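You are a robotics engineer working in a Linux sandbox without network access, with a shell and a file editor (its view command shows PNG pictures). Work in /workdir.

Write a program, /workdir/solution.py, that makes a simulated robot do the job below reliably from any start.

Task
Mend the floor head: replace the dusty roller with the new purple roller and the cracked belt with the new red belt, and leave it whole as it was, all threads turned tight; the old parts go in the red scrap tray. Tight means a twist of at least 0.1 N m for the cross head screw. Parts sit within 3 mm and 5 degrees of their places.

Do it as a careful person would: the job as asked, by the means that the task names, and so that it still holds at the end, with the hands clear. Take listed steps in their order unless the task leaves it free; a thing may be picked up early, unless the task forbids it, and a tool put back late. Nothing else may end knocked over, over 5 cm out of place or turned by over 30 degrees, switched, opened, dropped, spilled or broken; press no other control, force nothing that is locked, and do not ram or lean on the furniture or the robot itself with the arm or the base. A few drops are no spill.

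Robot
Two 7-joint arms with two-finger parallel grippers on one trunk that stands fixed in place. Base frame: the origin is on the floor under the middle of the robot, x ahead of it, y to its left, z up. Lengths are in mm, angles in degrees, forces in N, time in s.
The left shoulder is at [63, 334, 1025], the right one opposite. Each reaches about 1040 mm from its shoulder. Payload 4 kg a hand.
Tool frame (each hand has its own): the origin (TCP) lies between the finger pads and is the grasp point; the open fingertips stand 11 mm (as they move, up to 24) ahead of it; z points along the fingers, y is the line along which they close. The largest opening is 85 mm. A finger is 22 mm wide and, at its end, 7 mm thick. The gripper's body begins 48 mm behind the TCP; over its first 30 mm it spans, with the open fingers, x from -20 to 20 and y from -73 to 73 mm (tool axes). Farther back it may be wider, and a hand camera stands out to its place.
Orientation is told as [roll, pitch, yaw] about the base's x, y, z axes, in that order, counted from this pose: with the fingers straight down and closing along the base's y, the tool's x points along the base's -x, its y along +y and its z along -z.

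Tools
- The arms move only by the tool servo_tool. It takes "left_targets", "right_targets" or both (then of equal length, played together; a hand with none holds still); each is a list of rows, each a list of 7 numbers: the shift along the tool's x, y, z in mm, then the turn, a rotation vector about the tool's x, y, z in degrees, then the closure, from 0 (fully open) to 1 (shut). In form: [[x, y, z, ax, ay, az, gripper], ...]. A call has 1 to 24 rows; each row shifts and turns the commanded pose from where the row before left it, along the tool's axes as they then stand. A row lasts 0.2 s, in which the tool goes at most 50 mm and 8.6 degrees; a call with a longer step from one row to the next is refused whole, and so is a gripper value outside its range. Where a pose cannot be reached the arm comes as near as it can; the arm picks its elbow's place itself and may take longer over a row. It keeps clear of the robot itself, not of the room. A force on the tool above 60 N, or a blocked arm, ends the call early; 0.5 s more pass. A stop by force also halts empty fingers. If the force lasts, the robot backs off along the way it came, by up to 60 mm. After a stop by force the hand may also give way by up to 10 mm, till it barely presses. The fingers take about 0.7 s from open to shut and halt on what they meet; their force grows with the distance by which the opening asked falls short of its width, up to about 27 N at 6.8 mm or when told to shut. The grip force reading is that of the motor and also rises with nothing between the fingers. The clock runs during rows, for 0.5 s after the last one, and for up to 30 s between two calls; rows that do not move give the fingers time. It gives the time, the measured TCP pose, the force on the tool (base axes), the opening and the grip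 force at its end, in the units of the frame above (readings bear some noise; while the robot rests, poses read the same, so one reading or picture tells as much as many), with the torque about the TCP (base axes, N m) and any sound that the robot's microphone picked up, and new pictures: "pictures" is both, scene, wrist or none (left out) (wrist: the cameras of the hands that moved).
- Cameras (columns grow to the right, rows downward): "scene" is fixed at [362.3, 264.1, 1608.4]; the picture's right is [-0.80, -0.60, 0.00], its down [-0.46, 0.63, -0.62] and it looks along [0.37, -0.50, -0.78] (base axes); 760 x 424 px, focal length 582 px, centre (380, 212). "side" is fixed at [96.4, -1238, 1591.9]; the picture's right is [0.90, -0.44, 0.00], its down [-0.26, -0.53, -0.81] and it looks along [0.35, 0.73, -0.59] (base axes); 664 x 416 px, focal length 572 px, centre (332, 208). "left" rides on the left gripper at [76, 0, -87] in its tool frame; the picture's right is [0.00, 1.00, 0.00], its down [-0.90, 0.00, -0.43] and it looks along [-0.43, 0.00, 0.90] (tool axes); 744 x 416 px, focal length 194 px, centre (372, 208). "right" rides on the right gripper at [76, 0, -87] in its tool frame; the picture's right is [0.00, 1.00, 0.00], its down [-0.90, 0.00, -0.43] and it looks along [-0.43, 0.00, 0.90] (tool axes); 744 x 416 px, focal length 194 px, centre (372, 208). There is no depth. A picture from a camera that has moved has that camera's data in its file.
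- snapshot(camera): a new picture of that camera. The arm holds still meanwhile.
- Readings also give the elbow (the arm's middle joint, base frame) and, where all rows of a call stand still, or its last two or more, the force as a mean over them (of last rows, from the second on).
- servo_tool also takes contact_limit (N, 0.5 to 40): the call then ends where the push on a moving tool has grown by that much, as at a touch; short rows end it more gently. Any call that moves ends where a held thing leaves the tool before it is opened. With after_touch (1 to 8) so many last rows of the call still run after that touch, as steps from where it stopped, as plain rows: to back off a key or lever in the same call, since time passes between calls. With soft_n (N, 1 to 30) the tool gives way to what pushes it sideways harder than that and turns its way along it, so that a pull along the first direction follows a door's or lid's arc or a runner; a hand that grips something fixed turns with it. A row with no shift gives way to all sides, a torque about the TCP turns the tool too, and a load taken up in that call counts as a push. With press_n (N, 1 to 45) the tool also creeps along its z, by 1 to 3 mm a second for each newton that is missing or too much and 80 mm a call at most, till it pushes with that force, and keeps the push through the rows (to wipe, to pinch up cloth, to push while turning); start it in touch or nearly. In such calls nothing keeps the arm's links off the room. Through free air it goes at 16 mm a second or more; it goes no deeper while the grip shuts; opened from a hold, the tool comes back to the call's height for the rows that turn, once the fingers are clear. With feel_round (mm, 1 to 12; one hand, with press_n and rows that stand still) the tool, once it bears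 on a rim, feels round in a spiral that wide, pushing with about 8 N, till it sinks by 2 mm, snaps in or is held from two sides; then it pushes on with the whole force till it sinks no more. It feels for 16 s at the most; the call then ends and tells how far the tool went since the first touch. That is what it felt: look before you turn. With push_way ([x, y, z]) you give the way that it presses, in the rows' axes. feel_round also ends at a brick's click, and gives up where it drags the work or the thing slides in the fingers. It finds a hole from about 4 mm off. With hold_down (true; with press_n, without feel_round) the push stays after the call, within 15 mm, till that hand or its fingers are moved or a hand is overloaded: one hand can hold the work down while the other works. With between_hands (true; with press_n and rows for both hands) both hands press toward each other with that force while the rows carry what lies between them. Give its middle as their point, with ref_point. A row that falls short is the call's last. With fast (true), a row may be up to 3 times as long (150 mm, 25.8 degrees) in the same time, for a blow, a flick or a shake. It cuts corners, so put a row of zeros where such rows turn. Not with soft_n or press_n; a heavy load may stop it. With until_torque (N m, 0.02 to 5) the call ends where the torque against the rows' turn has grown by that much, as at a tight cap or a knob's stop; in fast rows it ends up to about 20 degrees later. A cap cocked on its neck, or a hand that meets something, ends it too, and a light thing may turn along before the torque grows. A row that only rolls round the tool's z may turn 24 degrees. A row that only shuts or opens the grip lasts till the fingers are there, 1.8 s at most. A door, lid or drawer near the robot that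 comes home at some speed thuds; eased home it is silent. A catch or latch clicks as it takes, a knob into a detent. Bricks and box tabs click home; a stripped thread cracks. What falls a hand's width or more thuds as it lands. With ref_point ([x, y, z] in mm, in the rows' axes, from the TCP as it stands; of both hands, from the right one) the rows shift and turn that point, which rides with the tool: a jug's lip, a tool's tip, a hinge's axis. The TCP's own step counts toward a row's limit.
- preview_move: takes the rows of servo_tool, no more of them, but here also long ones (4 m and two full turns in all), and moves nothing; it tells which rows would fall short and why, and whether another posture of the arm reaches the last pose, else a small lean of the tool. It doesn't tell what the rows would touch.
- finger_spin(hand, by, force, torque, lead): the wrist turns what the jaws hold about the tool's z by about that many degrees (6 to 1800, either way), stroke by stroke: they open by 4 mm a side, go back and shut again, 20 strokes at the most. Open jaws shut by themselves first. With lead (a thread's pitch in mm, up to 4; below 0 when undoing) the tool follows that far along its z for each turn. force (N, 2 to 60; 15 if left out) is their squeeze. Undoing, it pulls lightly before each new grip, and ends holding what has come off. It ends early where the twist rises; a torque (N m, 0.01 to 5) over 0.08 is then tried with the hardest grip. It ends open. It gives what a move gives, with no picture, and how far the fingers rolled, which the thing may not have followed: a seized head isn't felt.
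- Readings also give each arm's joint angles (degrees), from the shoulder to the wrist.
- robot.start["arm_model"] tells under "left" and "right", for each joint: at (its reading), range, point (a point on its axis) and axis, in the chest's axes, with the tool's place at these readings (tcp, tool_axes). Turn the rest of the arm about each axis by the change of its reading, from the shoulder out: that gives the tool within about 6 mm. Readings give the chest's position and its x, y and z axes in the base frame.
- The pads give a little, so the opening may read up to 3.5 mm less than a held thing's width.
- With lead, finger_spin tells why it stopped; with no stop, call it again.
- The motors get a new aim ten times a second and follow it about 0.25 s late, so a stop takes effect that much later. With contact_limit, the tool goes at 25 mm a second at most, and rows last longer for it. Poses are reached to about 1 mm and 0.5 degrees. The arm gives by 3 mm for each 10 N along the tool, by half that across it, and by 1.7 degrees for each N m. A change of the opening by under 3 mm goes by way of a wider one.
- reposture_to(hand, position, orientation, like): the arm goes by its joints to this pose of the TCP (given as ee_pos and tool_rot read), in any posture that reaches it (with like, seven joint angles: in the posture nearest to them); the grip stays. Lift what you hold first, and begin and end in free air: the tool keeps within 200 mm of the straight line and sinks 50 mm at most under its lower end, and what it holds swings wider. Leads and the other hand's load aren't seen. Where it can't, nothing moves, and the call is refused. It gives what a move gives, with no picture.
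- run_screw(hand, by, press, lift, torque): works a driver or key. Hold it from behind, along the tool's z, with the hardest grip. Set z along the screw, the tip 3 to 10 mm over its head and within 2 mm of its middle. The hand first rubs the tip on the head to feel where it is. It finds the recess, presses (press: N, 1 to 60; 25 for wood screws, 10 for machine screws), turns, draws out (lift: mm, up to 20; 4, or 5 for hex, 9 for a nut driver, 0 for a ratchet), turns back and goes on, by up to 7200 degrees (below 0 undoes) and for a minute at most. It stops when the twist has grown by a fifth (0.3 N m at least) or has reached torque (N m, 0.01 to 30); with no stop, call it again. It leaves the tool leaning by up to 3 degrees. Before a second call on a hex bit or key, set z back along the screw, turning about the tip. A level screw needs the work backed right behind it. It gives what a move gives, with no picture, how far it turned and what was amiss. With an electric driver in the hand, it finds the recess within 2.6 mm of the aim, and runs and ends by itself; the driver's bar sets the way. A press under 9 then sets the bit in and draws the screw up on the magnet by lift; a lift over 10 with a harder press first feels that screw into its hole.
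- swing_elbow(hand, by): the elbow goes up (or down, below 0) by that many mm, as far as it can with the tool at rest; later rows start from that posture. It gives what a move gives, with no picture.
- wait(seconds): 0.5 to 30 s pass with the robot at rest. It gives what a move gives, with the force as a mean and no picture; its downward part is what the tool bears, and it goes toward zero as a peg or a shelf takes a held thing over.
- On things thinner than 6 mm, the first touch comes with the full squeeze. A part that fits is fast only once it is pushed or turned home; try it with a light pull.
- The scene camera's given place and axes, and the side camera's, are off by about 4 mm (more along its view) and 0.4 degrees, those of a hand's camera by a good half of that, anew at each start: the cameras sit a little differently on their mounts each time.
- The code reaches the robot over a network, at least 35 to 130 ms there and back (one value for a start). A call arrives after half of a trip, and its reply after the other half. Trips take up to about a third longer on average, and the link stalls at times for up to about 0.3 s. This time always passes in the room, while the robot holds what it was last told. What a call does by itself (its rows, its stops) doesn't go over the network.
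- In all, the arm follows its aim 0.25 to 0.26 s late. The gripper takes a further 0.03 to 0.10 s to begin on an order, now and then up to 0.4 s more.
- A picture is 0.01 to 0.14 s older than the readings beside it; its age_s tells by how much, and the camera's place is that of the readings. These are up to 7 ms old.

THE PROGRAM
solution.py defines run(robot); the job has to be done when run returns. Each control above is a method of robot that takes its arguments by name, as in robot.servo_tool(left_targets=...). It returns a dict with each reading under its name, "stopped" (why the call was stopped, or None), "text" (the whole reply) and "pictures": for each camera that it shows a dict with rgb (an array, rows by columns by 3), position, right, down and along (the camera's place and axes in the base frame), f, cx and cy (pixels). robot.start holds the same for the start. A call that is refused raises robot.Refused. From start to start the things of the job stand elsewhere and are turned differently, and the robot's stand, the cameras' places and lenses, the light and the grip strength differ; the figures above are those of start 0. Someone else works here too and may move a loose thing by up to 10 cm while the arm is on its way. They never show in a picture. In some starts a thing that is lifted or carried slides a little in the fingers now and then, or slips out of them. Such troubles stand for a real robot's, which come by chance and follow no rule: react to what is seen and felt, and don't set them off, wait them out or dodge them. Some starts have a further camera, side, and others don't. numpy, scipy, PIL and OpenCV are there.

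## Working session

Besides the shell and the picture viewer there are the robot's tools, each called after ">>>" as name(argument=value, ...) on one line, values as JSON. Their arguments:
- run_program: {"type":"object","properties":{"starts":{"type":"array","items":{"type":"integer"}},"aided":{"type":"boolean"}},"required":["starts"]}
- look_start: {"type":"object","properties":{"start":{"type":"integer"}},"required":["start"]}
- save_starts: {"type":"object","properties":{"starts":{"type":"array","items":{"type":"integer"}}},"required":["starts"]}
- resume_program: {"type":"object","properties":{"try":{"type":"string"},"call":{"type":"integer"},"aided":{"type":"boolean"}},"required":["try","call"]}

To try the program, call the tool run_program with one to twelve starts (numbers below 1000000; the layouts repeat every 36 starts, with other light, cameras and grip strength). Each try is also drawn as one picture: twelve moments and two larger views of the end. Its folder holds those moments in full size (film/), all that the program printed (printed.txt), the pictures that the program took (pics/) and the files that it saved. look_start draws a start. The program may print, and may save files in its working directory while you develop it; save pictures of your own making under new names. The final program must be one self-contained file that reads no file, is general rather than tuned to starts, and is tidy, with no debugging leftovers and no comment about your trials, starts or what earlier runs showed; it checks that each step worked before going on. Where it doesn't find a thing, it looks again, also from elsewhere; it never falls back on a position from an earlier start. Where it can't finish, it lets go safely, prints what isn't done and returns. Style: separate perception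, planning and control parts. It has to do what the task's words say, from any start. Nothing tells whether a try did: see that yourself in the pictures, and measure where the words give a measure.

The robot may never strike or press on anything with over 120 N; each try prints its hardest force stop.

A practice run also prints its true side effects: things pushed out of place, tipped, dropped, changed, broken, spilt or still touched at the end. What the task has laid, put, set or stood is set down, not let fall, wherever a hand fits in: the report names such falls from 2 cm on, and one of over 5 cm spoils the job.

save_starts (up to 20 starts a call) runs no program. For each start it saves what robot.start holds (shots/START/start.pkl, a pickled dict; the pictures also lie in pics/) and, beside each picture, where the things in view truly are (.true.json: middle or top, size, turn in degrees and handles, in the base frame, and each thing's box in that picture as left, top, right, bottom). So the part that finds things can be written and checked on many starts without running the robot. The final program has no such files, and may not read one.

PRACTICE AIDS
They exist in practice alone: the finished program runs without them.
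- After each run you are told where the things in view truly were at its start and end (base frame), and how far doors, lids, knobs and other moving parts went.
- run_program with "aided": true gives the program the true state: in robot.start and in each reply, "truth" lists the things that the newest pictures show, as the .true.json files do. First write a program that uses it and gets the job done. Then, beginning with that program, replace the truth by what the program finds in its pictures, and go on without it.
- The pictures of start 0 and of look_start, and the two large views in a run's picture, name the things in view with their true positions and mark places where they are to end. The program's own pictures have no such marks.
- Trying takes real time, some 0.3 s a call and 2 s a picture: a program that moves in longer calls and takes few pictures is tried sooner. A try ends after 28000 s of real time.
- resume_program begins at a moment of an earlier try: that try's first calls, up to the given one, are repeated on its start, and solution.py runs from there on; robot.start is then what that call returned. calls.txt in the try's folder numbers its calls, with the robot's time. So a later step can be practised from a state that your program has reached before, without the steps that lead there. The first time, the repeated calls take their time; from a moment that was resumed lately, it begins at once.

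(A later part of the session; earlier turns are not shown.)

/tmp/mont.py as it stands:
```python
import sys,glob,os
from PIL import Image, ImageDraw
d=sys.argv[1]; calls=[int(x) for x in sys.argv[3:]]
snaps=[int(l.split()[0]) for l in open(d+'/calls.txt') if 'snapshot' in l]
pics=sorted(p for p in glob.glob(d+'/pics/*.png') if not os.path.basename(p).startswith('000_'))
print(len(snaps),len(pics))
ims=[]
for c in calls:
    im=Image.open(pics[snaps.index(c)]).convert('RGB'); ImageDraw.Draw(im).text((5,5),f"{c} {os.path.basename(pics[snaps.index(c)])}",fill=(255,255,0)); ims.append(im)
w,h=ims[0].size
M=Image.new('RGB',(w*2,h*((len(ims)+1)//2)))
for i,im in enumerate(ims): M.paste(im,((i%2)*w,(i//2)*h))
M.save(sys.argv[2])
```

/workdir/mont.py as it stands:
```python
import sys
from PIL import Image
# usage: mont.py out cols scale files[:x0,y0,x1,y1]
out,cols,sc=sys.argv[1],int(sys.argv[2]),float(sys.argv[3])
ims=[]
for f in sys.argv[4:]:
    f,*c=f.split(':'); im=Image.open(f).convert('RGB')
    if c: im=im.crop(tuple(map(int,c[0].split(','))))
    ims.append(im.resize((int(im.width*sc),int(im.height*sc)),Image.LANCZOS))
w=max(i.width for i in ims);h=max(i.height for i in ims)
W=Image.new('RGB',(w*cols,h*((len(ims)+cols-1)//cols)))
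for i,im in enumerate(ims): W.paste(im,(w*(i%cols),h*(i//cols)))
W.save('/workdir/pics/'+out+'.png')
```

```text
truly, at the end (base frame, mm): purple roller middle [647.0, -253.0, 760.0], turned -90.0 degrees; red belt middle [676.0, -149.0, 760.0], turned -89.0 degrees; yellow belt cover middle [685.0, -146.0, 767.0], turned -90.0 degrees; grey sole plate middle [685.0, -263.0, 786.0], turned -90.0 degrees; cross head screw middle [693.0, -188.0, 781.0], turned -10.0 degrees; dusty roller middle [655.0, -589.0, 743.0], turned 1.0 degrees; cracked belt middle [661.0, -547.0, 737.0], turned -89.0 degrees; scrap top [658.0, -573.0, 724.0], turned -90.0 degrees; blue mailer right front ear middle [476.0, 461.0, 721.0], turned to -0.0 degrees (shut 90.0, open 0.0); blue mailer right wall top middle [560.0, 415.0, 721.0], turned to 0.0 degrees (shut 90.0, open 0.0); blue mailer right inner wall middle [560.0, 381.0, 721.0], turned to 0.0 degrees (shut 90.0, open 0.0); blue mailer right outer wall middle [560.0, 450.0, 721.0], turned to -0.0 degrees (shut 90.0, open 0.0); electric cross screwdriver middle [829.0, -463.0, 879.0], turned -89.0 degrees; red scrap tray middle [658.0, -573.0, 732.0], turned -90.0 degrees; blue mailer front wall middle [475.0, 580.0, 721.0], turned to 0.0 degrees (shut 90.0, open 0.0); yellow bristle strip middle [610.0, -725.0, 785.0], turned -90.0 degrees
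truly, parts that move: way bar (green end pushed in: it drives in; red: o slides from -5 (shut) to 5 (open) mm: -5 at the start, -5 to 5 on the way, 5 at the end; electric cross screwdriver shaft turns from 0 (shut) to 360 (open) degrees: 0 at the start, 0 to 11783.4 on the way, 4795.1 at the end; blue mailer right front ear turns from 90 (shut) to 0 (open) degrees: -0 at the start, -0 to -0 on the way, -0 at the end; blue mailer right wall top turns from 90 (shut) to 0 (open) degrees: 0 at the start, 0 to 0 on the way, 0 at the end; blue mailer right inner wall turns from 90 (shut) to 0 (open) degrees: 0 at the start, 0 to 0 on the way, 0 at the end; blue mailer right outer wall turns from 90 (shut) to 0 (open) degrees: -0 at the start, -0 to -0 on the way, -0 at the end; blue mailer front wall turns from 90 (shut) to 0 (open) degrees: 0 at the start, 0 to 0 on the way, 0 at the end; blue mailer right back ear turns from 90 (shut) to 0 (open) degrees: 0 at the start, 0 to 0 on the way, 0 at the end
The floor head is mended.

start 450: the program ran to its end; ended at 897 s after 453 calls; force stops 0; side effects: none; picture: runs/114_start450/film.png
truly, at the start (base frame, mm): purple roller middle [552.0, -248.0, 743.0], turned -90.0 degrees; red belt middle [509.0, -340.0, 724.0], turned -124.0 degrees; yellow belt cover middle [685.0, -146.0, 767.0], turned -90.0 degrees; grey sole plate middle [685.0, -263.0, 786.0], turned -90.0 degrees; cross head screw middle [693.0, -188.0, 781.0], turned -90.0 degrees; cross head screw middle [741.0, -205.0, 781.0], turned -90.0 degrees; dusty roller middle [647.0, -253.0, 760.0], turned -90.0 degrees; scrap top [658.0, -570.0, 724.0], turned -90.0 degrees; yellow bristle strip middle [610.0, -725.0, 785.0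], turned -90.0 degrees; red scrap tray middle [658.0, -570.0, 732.0], turned -90.0 degrees; green bristle strip middle [660.0, -725.0, 785.0], turned -90.0 degrees; electric cross screwdriver middle [829.0, -460.0, 879.0], turned -90.0 degrees; green bristle strip middle [710.0, -725.0, 785.0], turned -90.0 degrees; way bar (green end pushed in: it drives in; red: o middle [834.0, -460.0, 828.0], slid to -5.0 (shut -5.0, open 5.0); yellow bristle strip middle [760.0, -725.0, 785.0], turned -90.0 degrees; address label middle [713.0, 250.0, 795.0], turned -90.0 degrees
truly, at the end (base frame, mm): purple roller middle [647.0, -253.0, 760.0], turned -90.0 degrees; red belt middle [675.0, -149.0, 760.0], turned -90.0 degrees; yellow belt cover middle [686.0, -146.0, 767.0], turned -90.0 degrees; grey sole plate middle [685.0, -263.0, 786.0], turned -90.0 degrees; cross head screw middle [693.0, -188.0, 781.0], turned -39.0 degrees; cross head screw middle [693.0, -354.0, 781.0], turned -57.0 degrees; cross head screw middle [741.0, -205.0, 781.0], turned 163.0 degrees; dusty roller middle [662.0, -582.0, 742.0], turned -179.0 degrees; cracked belt middle [660.0, -543.0, 737.0], turned -89.0 degrees; scrap top [658.0, -570.0, 724.0], turned -90.0 degrees; blue mailer right front ear middle [476.0, 461.0, 721.0], turned to -0.0 degrees (shut 90.0, open 0.0); blue mailer right wall top middle [560.0, 415.0, 721.0], turned to 0.0 degrees (shut 90.0, open 0.0); blue mailer right inner wall middle [560.0, 381.0, 721.0], turned to 0.0 degrees (shut 90.0, open 0.0); blue mailer right outer wall middle [560.0, 450.0, 721.0], turned to -0.0 degrees (shut 90.0, open 0.0); electric cross screwdriver middle [830.0, -460.0, 879.0], turned -90.0 degrees; red scrap tray middle [658.0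, -570.0, 732.0], turned -90.0 degrees
truly, parts that move: way bar (green end pushed in: it drives in; red: o slides from -5 (shut) to 5 (open) mm: -5 at the start, -5 to 5 on the way, 5 at the end; blue mailer right front ear turns from 90 (shut) to 0 (open) degrees: -0 at the start, -0 to -0 on the way, -0 at the end; blue mailer right wall top turns from 90 (shut) to 0 (open) degrees: 0 at the start, 0 to 0 on the way, 0 at the end; blue mailer right inner wall turns from 90 (shut) to 0 (open) degrees: 0 at the start, 0 to 0 on the way, 0 at the end; blue mailer right outer wall turns from 90 (shut) to 0 (open) degrees: -0 at the start, -0 to -0 on the way, -0 at the end; blue mailer front wall turns from 90 (shut) to 0 (open) degrees: 0 at the start, 0 to 0 on the way, 0 at the end; electric cross screwdriver shaft turns from 0 (shut) to 360 (open) degrees: 0 at the start, 0 to 12092 on the way, 4957.2 at the end
The floor head is mended.

start 451: the program ran to its end; ended at 996 s after 473 calls; force stops 0; side effects: none; picture: runs/114_start451/film.png
truly, at the start (base frame, mm): purple roller middle [552.0, -248.0, 743.0], turned -90.0 degrees; red belt middle [841.0, -357.0, 724.0], turned 41.0 degrees; yellow belt cover middle [685.0, -146.0, 767.0], turned -90.0 degrees; grey sole plate middle [685.0, -263.0, 786.0], turned -90.0 degrees; dusty roller middle [647.0, -253.0, 760.0], turned -90.0 degrees; scrap top [658.0, -570.0, 724.0], turned -90.0 degrees; yellow bristle strip middle [610.0, -725.0, 785.0], turned -90.0 degrees; green bristle strip middle [660.0, -725.0, 785.0], turned -90.0 degrees; red scrap tray middle [658.0, -570.0, 732.0], turned -90.0 degrees; green bristle strip middle [710.0, -725.0, 785.0], turned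 -90.0 degrees; electric cross screwdriver middle [829.0, -460.0, 879.0], turned -90.0 degrees; yellow bristle strip middle [760.0, -725.0, 785.0], turned -90.0 degrees; way bar (green end pushed in: it drives in; red: o middle [834.0, -460.0, 828.0], slid to -5.0 (shut -5.0, open 5.0); address label middle [713.0, 250.0, 795.0], turned -90.0 degrees; electric cross screwdriver shaft middle [828.0, -460.0, 775.0], turned to 0.0 degrees (shut 0.0, open 360.0); label feeder middle [761.0, 250.0, 757.0], turned -90.0 degrees
truly, at the end (base frame, mm): purple roller middle [647.0, -254.0, 760.0], turned -90.0 degrees; red belt middle [161.0, -135.0, 50.0], turned -5.0 degrees; yellow belt cover middle [595.0, 79.0, 747.0], turned -90.0 degrees; grey sole plate middle [750.0, -283.0, 792.0], turned -90.0 degrees; cross head screw middle [758.0, -207.0, 787.0], turned -110.0 degrees; cross head screw middle [759.0, -375.0, 787.0], turned 179.0 degrees; cross head screw middle [807.0, -224.0, 788.0], turned -47.0 degrees; cross head screw middle [807.0, -361.0, 788.0], turned -132.0 degrees; dusty roller middle [657.0, -584.0, 742.0], turned -179.0 degrees; cracked belt middle [658.0, -541.0, 737.0], turned -89.0 degrees; scrap top [658.0, -569.0, 724.0], turned -89.0 degrees; blue mailer right front ear middle [477.0, 461.0, 721.0], turned to -0.0 degrees (shut 90.0, open 0.0); blue mailer right wall top middle [560.0, 415.0, 721.0], turned to 0.0 degrees (shut 90.0, open 0.0); blue mailer right inner wall middle [560.0, 381.0, 721.0], turned to 0.0 degrees (shut 90.0, open 0.0); blue mailer right outer wall middle [560.0, 450.0, 721.0], turned to -0.0 degrees (shut 90.0, open 0.0); electric cross screwdriver middle [831.0, -461.0, 879.0], turned -90.0 degrees
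truly, parts that move: way bar (green end pushed in: it drives in; red: o slides from -5 (shut) to 5 (open) mm: -5 at the start, -5 to -5 on the way, -5 at the end; electric cross screwdriver shaft turns from 0 (shut) to 360 (open) degrees: 0 at the start, 0 to 11500.2 on the way, 11500.2 at the end; blue mailer right front ear turns from 90 (shut) to 0 (open) degrees: -0 at the start, -0 to -0 on the way, -0 at the end; blue mailer right wall top turns from 90 (shut) to 0 (open) degrees: 0 at the start, 0 to 0 on the way, 0 at the end; blue mailer right inner wall turns from 90 (shut) to 0 (open) degrees: 0 at the start, 0 to 0 on the way, 0 at the end; blue mailer right outer wall turns from 90 (shut) to 0 (open) degrees: -0 at the start, -0 to -0 on the way, -0 at the end; blue mailer front wall turns from 90 (shut) to 0 (open) degrees: 0 at the start, 0 to 0 on the way, 0 at the end
Stopped because the new belt is not to be seen. Not done: fit the new belt; put the belt cover back; put the sole plate back; tighten the screws; put the screwdriver back; take the hands clear.

start 452: the program ran to its end; ended at 873 s after 456 calls; force stops 0; side effects: none; picture: runs/114_start452/film.png
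truly, at the start (base frame, mm): purple roller middle [604.0, -30.0, 738.0], turned -28.0 degrees; red belt middle [539.0, -486.0, 724.0], turned 148.0 degrees; yellow belt cover middle [685.0, -146.0, 767.0], turned -90.0 degrees; grey sole plate middle [685.0, -263.0, 786.0], turned -90.0 degrees; cross head screw middle [693.0, -188.0, 781.0], turned -90.0 degrees; cross head screw middle [693.0, -354.0, 781.0], turned -90.0 degrees; cross head screw middle [741.0, -205.0, 781.0], turned -90.0 degrees; cross head screw middle [741.0, -340.0, 781.0], turned -90.0 degrees; dusty roller middle [647.0, -253.0, 760.0], turned -90.0 degrees; scrap top [658.0, -570.0, 724.0], turned -90.0 degrees; electric cross screwdriver middle [829.0, -460.0, 879.0], turned -90.0 degrees; red scrap tray middle [658.0, -570.0, 732.0], turned -90.0 degrees
truly, at the end (base frame, mm): purple roller middle [647.0, -254.0, 760.0], turned -90.0 degrees; red belt middle [676.0, -148.0, 760.0], turned -91.0 degrees; yellow belt cover middle [685.0, -146.0, 767.0], turned -90.0 degrees; grey sole plate middle [685.0, -263.0, 786.0], turned -90.0 degrees; cross head screw middle [693.0, -188.0, 781.0], turned -85.0 degrees; cross head screw middle [693.0, -354.0, 781.0], turned 80.0 degrees; cross head screw middle [741.0, -205.0, 781.0], turned -62.0 degrees; cross head screw middle [741.0, -340.0, 781.0], turned -128.0 degrees; dusty roller middle [657.0, -586.0, 743.0], turned 180.0 degrees; cracked belt middle [656.0, -543.0, 737.0], turned -91.0 degrees; scrap top [658.0, -570.0, 724.0], turned -90.0 degrees; blue mailer right front ear middle [477.0, 461.0, 721.0], turned to -0.0 degrees (shut 90.0, open 0.0); blue mailer right wall top middle [560.0, 415.0, 721.0], turned to 0.0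 degrees (shut 90.0, open 0.0); blue mailer right inner wall middle [560.0, 381.0, 721.0], turned to 0.0 degrees (shut 90.0, open 0.0); blue mailer right outer wall middle [560.0, 450.0, 721.0], turned to -0.0 degrees (shut 90.0, open 0.0); electric cross screwdriver middle [829.0, -459.0, 879.0], turned -89.0 degrees
truly, parts that move: blue mailer right front ear turns from 90 (shut) to 0 (open) degrees: -0 at the start, -0 to -0 on the way, -0 at the end; blue mailer right wall top turns from 90 (shut) to 0 (open) degrees: 0 at the start, 0 to 0 on the way, 0 at the end; blue mailer right inner wall turns from 90 (shut) to 0 (open) degrees: 0 at the start, 0 to 0 on the way, 0 at the end; blue mailer right outer wall turns from 90 (shut) to 0 (open) degrees: -0 at the start, -0 to -0 on the way, -0 at the end; blue mailer front wall turns from 90 (shut) to 0 (open) degrees: 0 at the start, 0 to 0 on the way, 0 at the end; way bar (green end pushed in: it drives in; red: o slides from -5 (shut) to 5 (open) mm: -5 at the start, -5 to 5 on the way, 5 at the end; electric cross screwdriver shaft turns from 0 (shut) to 360 (open) degrees: 0 at the start, 0 to 11309.3 on the way, 4099.5 at the end
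The floor head is mended.

start 453: the program ran to its end; ended at 869 s after 458 calls; force stops 0; side effects: none; picture: runs/114_start453/film.png
truly, at the start (base frame, mm): purple roller middle [552.0, -248.0, 743.0], turned -90.0 degrees; red belt middle [617.0, -486.0, 733.0], turned 106.0 degrees; yellow belt cover middle [685.0, -146.0, 767.0], turned -90.0 degrees; grey sole plate middle [685.0, -263.0, 786.0], turned -90.0 degrees; cross head screw middle [693.0, -188.0, 781.0], turned -90.0 degrees; cross head screw middle [741.0, -205.0, 781.0], turned -90.0 degrees; dusty roller middle [647.0, -253.0, 760.0], turned -90.0 degrees; scrap top [658.0, -570.0, 724.0], turned -90.0 degrees; red scrap tray middle [658.0, -570.0, 732.0], turned -90.0 degrees; electric cross screwdriver middle [829.0, -460.0, 879.0], turned -90.0 degrees; way bar (green end pushed in: it drives in; red: o middle [834.0, -460.0, 828.0], slid to -5.0 (shut -5.0, open 5.0); yellow bristle strip middle [610.0, -725.0, 785.0], turned -90.0 degrees; electric cross screwdriver shaft middle [828.0, -460.0, 775.0], turned to 0.0 degrees (shut 0.0, open 360.0); green bristle strip middle [660.0, -725.0, 785.0], turned -90.0 degrees; green bristle strip middle [710.0, -725.0, 785.0], turned -90.0 degrees
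truly, at the end (base frame, mm): purple roller middle [647.0, -253.0, 760.0], turned -90.0 degrees; red belt middle [675.0, -148.0, 760.0], turned -89.0 degrees; yellow belt cover middle [685.0, -146.0, 767.0], turned -90.0 degrees; grey sole plate middle [685.0, -263.0, 786.0], turned -90.0 degrees; cross head screw middle [693.0, -188.0, 781.0], turned 21.0 degrees; cross head screw middle [741.0, -205.0, 781.0], turned -24.0 degrees; dusty roller middle [655.0, -595.0, 743.0], turned 0.0 degrees; cracked belt middle [657.0, -545.0, 737.0], turned -90.0 degrees; scrap top [658.0, -571.0, 724.0], turned -90.0 degrees; blue mailer right front ear middle [477.0, 461.0, 721.0], turned to -0.0 degrees (shut 90.0, open 0.0); blue mailer right inner wall middle [560.0, 381.0, 721.0], turned to 0.0 degrees (shut 90.0, open 0.0); blue mailer right wall top middle [560.0, 415.0, 721.0], turned to 0.0 degrees (shut 90.0, open 0.0); blue mailer right outer wall middle [560.0, 450.0, 721.0], turned to -0.0 degrees (shut 90.0, open 0.0); electric cross screwdriver middle [827.0, -458.0, 879.0], turned -90.0 degrees; red scrap tray middle [658.0, -571.0, 732.0], turned -90.0 degrees; blue mailer front wall middle [475.0, 580.0, 721.0], turned to 0.0 degrees (shut 90.0, open 0.0)
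truly, parts that move: way bar (green end pushed in: it drives in; red: o slides from -5 (shut) to 5 (open) mm: -5 at the start, -5 to 5 on the way, 5 at the end; electric cross screwdriver shaft turns from 0 (shut) to 360 (open) degrees: 0 at the start, 0 to 11612.9 on the way, 4519.6 at the end; blue mailer right front ear turns from 90 (shut) to 0 (open) degrees: -0 at the start, -0 to -0 on the way, -0 at the end; blue mailer right wall top turns from 90 (shut) to 0 (open) degrees: 0 at the start, 0 to 0 on the way, 0 at the end; blue mailer right inner wall turns from 90 (shut) to 0 (open) degrees: 0 at the start, 0 to 0 on the way, 0 at the end; blue mailer right outer wall turns from 90 (shut) to 0 (open) degrees: -0 at the start, -0 to -0 on the way, -0 at the end; blue mailer front wall turns from 90 (shut) to 0 (open) degrees: 0 at the start, 0 to 0 on the way, 0 at the end; blue mailer right back ear turns from 90 (shut) to 0 (open) degrees: 0 at the start, 0 to 0 on the way, 0 at the end
The floor head is mended.

start 454: the program ran to its end; ended at 1634 s after 827 calls; force stops 0; side effects: none; picture: runs/114_start454/film.png
truly, at the start (base frame, mm): purple roller middle [552.0, -248.0, 743.0], turned -90.0 degrees; red belt middle [567.0, -397.0, 733.0], turned -68.0 degrees; yellow belt cover middle [685.0, -146.0, 767.0], turned -90.0 degrees; grey sole plate middle [685.0, -263.0, 786.0], turned -90.0 degrees; cross head screw middle [693.0, -188.0, 781.0], turned -90.0 degrees; cross head screw middle [741.0, -205.0, 781.0], turned -90.0 degrees; dusty roller middle [647.0, -253.0, 760.0], turned -90.0 degrees; scrap top [658.0, -570.0, 724.0], turned -90.0 degrees; electric cross screwdriver middle [829.0, -460.0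, 879.0], turned -90.0 degrees; red scrap tray middle [658.0, -570.0, 732.0], turned -90.0 degrees; yellow bristle strip middle [610.0, -725.0, 785.0], turned -90.0 degrees
truly, at the end (base frame, mm): purple roller middle [647.0, -254.0, 760.0], turned -90.0 degrees; red belt middle [677.0, -149.0, 760.0], turned -90.0 degrees; yellow belt cover middle [685.0, -146.0, 767.0], turned -90.0 degrees; grey sole plate middle [685.0, -264.0, 786.0], turned -90.0 degrees; cross head screw middle [693.0, -188.0, 786.0], turned 38.0 degrees; cross head screw middle [741.0, -205.0, 786.0], turned 144.0 degrees; dusty roller middle [663.0, -593.0, 742.0], turned 0.0 degrees; cracked belt middle [660.0, -543.0, 737.0], turned -89.0 degrees; scrap top [658.0, -571.0, 724.0], turned -90.0 degrees; blue mailer right front ear middle [477.0, 461.0, 721.0], turned to -0.0 degrees (shut 90.0, open 0.0); blue mailer right wall top middle [560.0, 415.0, 721.0], turned to 0.0 degrees (shut 90.0, open 0.0); blue mailer right inner wall middle [560.0, 381.0, 721.0], turned to 0.0 degrees (shut 90.0, open 0.0); blue mailer right outer wall middle [560.0, 450.0, 721.0], turned to -0.0 degrees (shut 90.0, open 0.0); electric cross screwdriver middle [829.0, -459.0, 879.0], turned -90.0 degrees; red scrap tray middle [658.0, -571.0, 732.0], turned -90.0 degrees; yellow bristle strip middle [610.0, -725.0, 785.0], turned -90.0 degrees
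truly, parts that move: blue mailer right front ear turns from 90 (shut) to 0 (open) degrees: -0 at the start, -0 to -0 on the way, -0 at the end; blue mailer right wall top turns from 90 (shut) to 0 (open) degrees: 0 at the start, 0 to 0 on the way, 0 at the end; blue mailer right inner wall turns from 90 (shut) to 0 (open) degrees: 0 at the start, 0 to 0 on the way, 0 at the end; blue mailer right outer wall turns from 90 (shut) to 0 (open) degrees: -0 at the start, -0 to -0 on the way, -0 at the end; blue mailer front wall turns from 90 (shut) to 0 (open) degrees: 0 at the start, 0 to 0 on the way, 0 at the end; blue mailer right back ear turns from 90 (shut) to 0 (open) degrees: 0 at the start, 0 to 0 on the way, 0 at the end; way bar (green end pushed in: it drives in; red: o slides from -5 (shut) to 5 (open) mm: -5 at the start, -5 to 5 on the way, 5 at the end; electric cross screwdriver shaft turns from 0 (shut) to 360 (open) degrees: 0 at the start, -40948.4 to 11635.2 on the way, -40948.4 at the end
Stopped because a screw does not turn. Not done: tighten the screws; put the screwdriver back; take the hands clear.
```

```bash
cd /workdir; for s in 443 444 445 446 447 448 449 450 451 452 453 454; do echo -n "$s:$(grep ' wait' runs/114_start$s/calls.txt | awk '{printf "%s@%s,",$1,$2}') "; done; echo
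S=$(grep snapshot runs/114_start454/calls.txt | awk '{print $1}'); W=$(grep ' wait' runs/114_start454/calls.txt | head -1 | awk '{print $1}'); A=$(for c in $S; do [ $c -lt $W ] && echo $c; done | tail -8 | sed -n '1p;3p;4p;8p'); python /tmp/mont.py runs/114_start454 /tmp/m454.png $A
S=$(grep snapshot runs/114_start451/calls.txt | awk '{print $1}'); W=$(grep ' wait' runs/114_start451/calls.txt | head -1 | awk '{print $1}'); A=$(for c in $S; do [ $c -lt $W ] && echo $c; done | tail -3); B=$(for c in $S; do [ $c -gt $W ] && echo $c; done | head -1); python /tmp/mont.py runs/114_start451 /tmp/m451.png $A $B
for s in 443 444 445 446 447 448 449 450 451 452 453 454; do stat -c "%y %n" runs/114_start$s/film.png | cut -c12-19,36-; done
```

```text
443:266@521.5, 444: 445:387@732.9, 446: 447: 448:48@109.5,70@155.7,487@960.4, 449: 450: 451:54@127.0,155@321.1,326@656.8,347@706.4,372@758.8,397@819.4,422@877.6,447@935.5, 452: 453: 454:424@811.7,482@927.7,564@1089.6,620@1199.9,677@1314.3,759@1497.1, 
119 119
122 122
00:00:00 runs/114_start443/film.png
00:00:00 runs/114_start444/film.png
00:00:00 runs/114_start445/film.png
00:00:00 runs/114_start446/film.png
00:00:00 runs/114_start447/film.png
00:00:00 runs/114_start448/film.png
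00:00:00 runs/114_start449/film.png
00:00:00 runs/114_start450/film.png
00:00:00 runs/114_start451/film.png
00:00:00 runs/114_start452/film.png
00:00:00 runs/114_start453/film.png
00:00:00 runs/114_start454/film.png
```

View /tmp/m454.png

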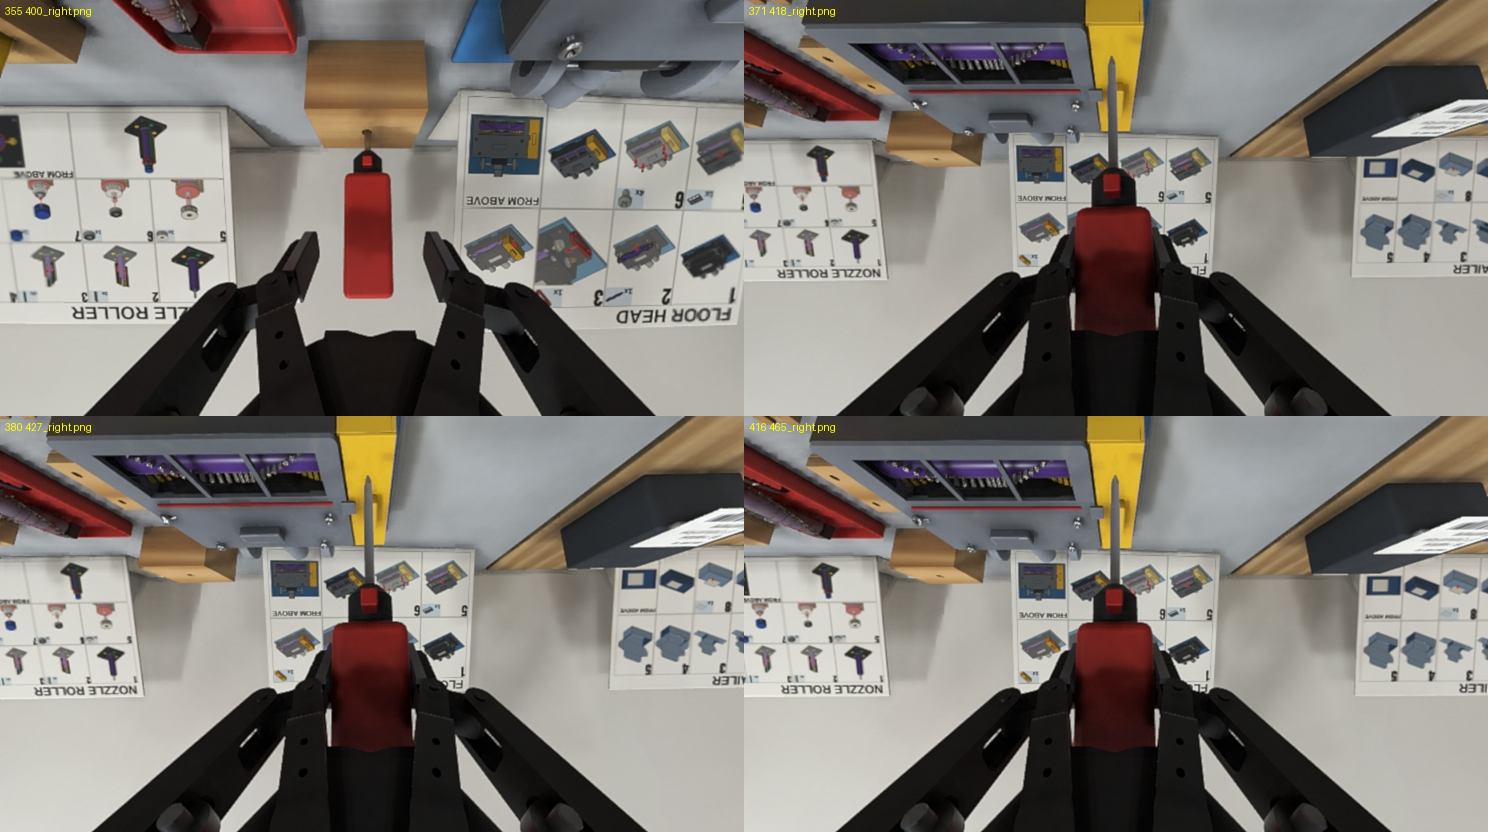

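View /tmp/m451.png

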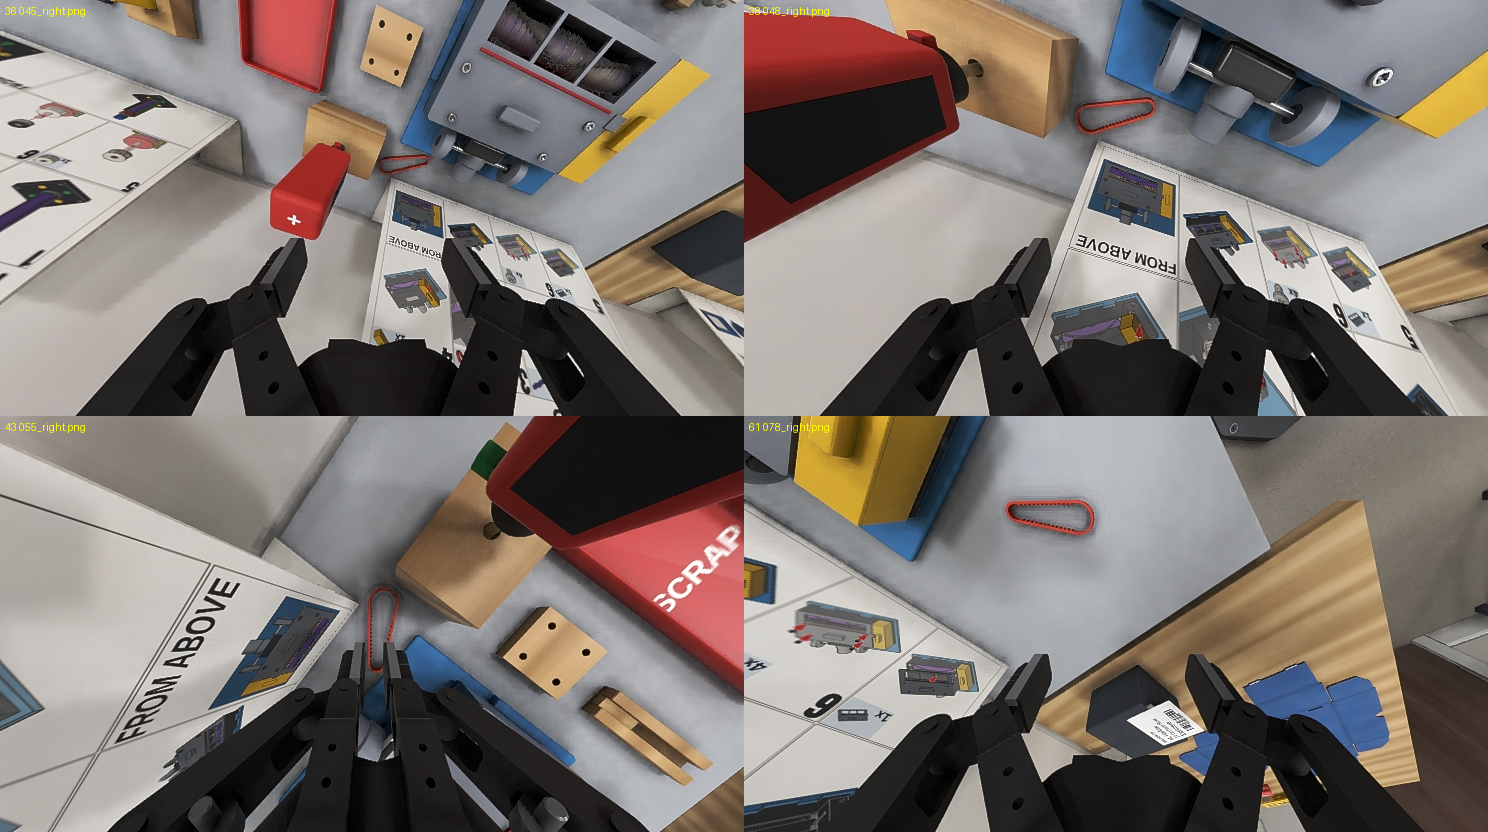

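```bash
cd /workdir; S=$(grep snapshot runs/114_start451/calls.txt | awk '{print $1}'); A=$(for c in $S; do [ $c -lt 326 ] && echo $c; done | tail -5); B=$(for c in $S; do [ $c -gt 326 ] && echo $c; done | head -1); python /tmp/mont.py runs/114_start451 /tmp/m451b.png $A $B; sed -n '296,328p' runs/114_start451/calls.txt | awk '{printf "%s:%s ",$1,$4}'; cmp solution.py /tmp/solution_111.py && echo unchanged
```

```text
122 122
296:servo_tool 297:snapshot 298:servo_tool 299:snapshot 300:servo_tool 301:snapshot 302:preview_move 303:servo_tool 304:servo_tool 305:servo_tool 306:servo_tool 307:servo_tool 308:servo_tool 309:servo_tool 310:servo_tool 311:servo_tool 312:servo_tool 313:snapshot 314:servo_tool 315:preview_move 316:servo_tool 317:servo_tool 318:servo_tool 319:servo_tool 320:servo_tool 321:servo_tool 322:servo_tool 323:servo_tool 324:servo_tool 325:servo_tool 326:wait 327:servo_tool 328:servo_tool unchanged
```

View /tmp/m451b.png

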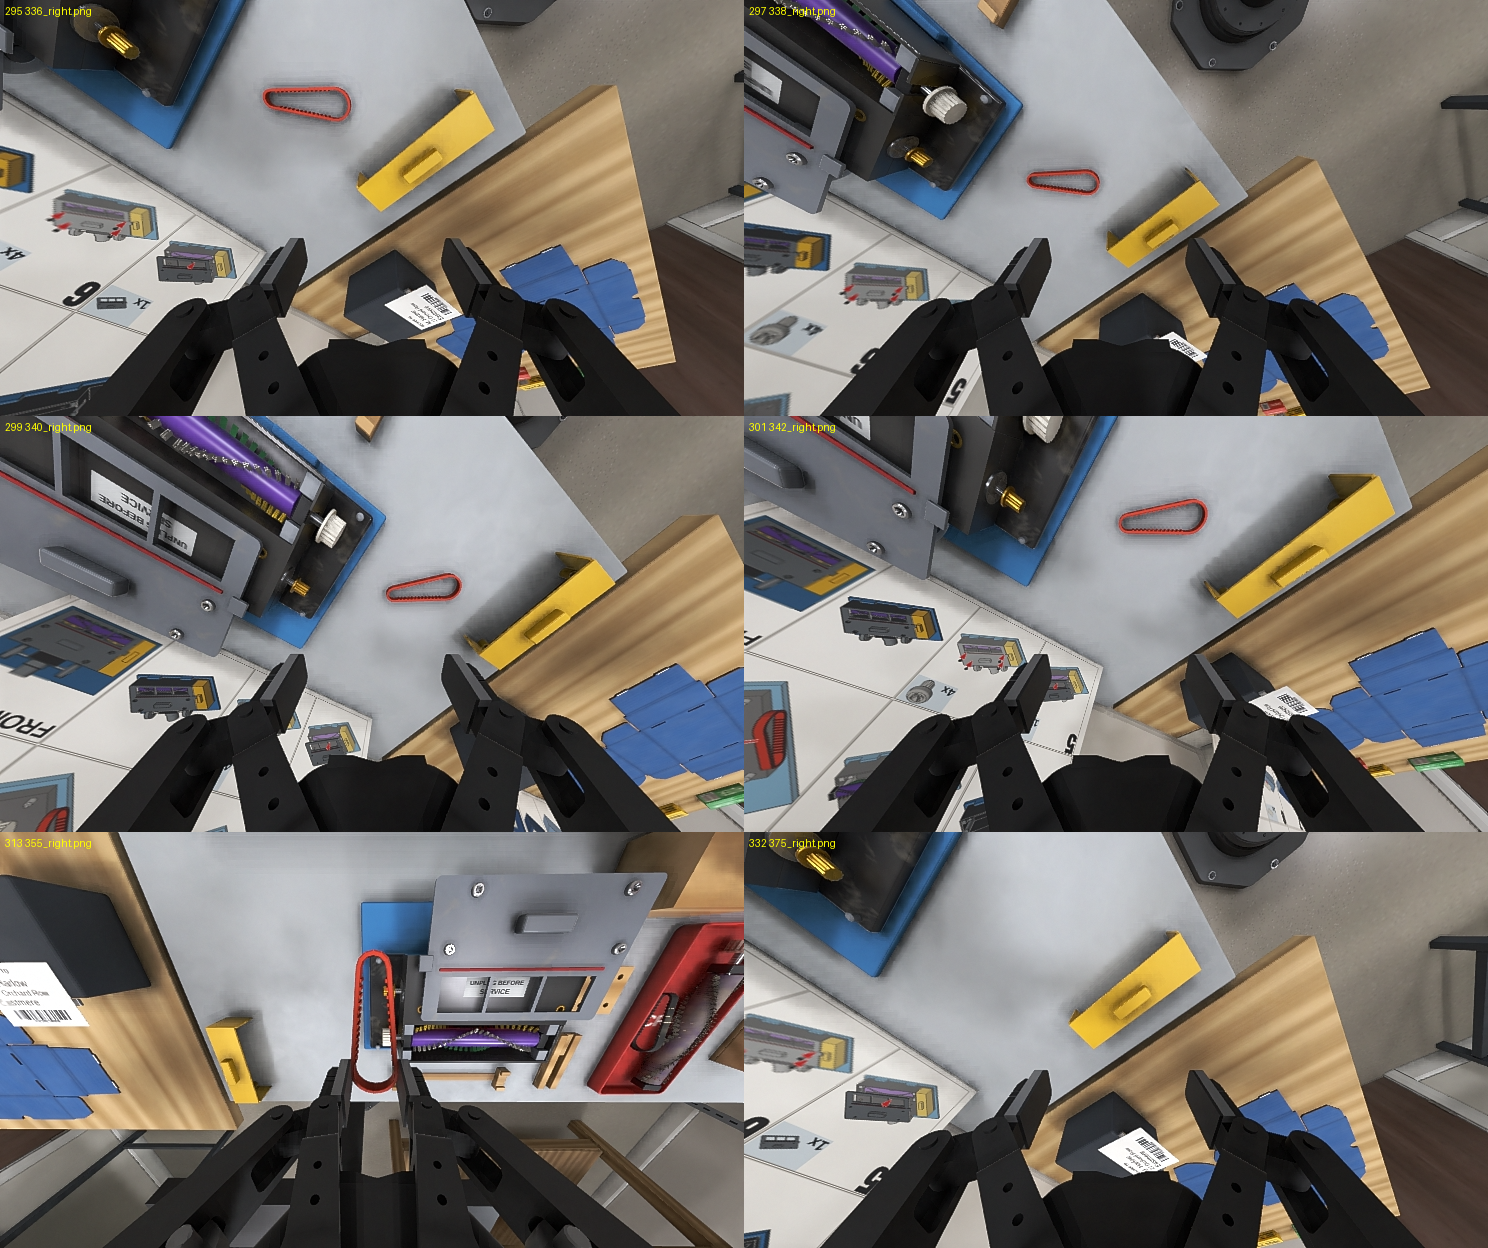

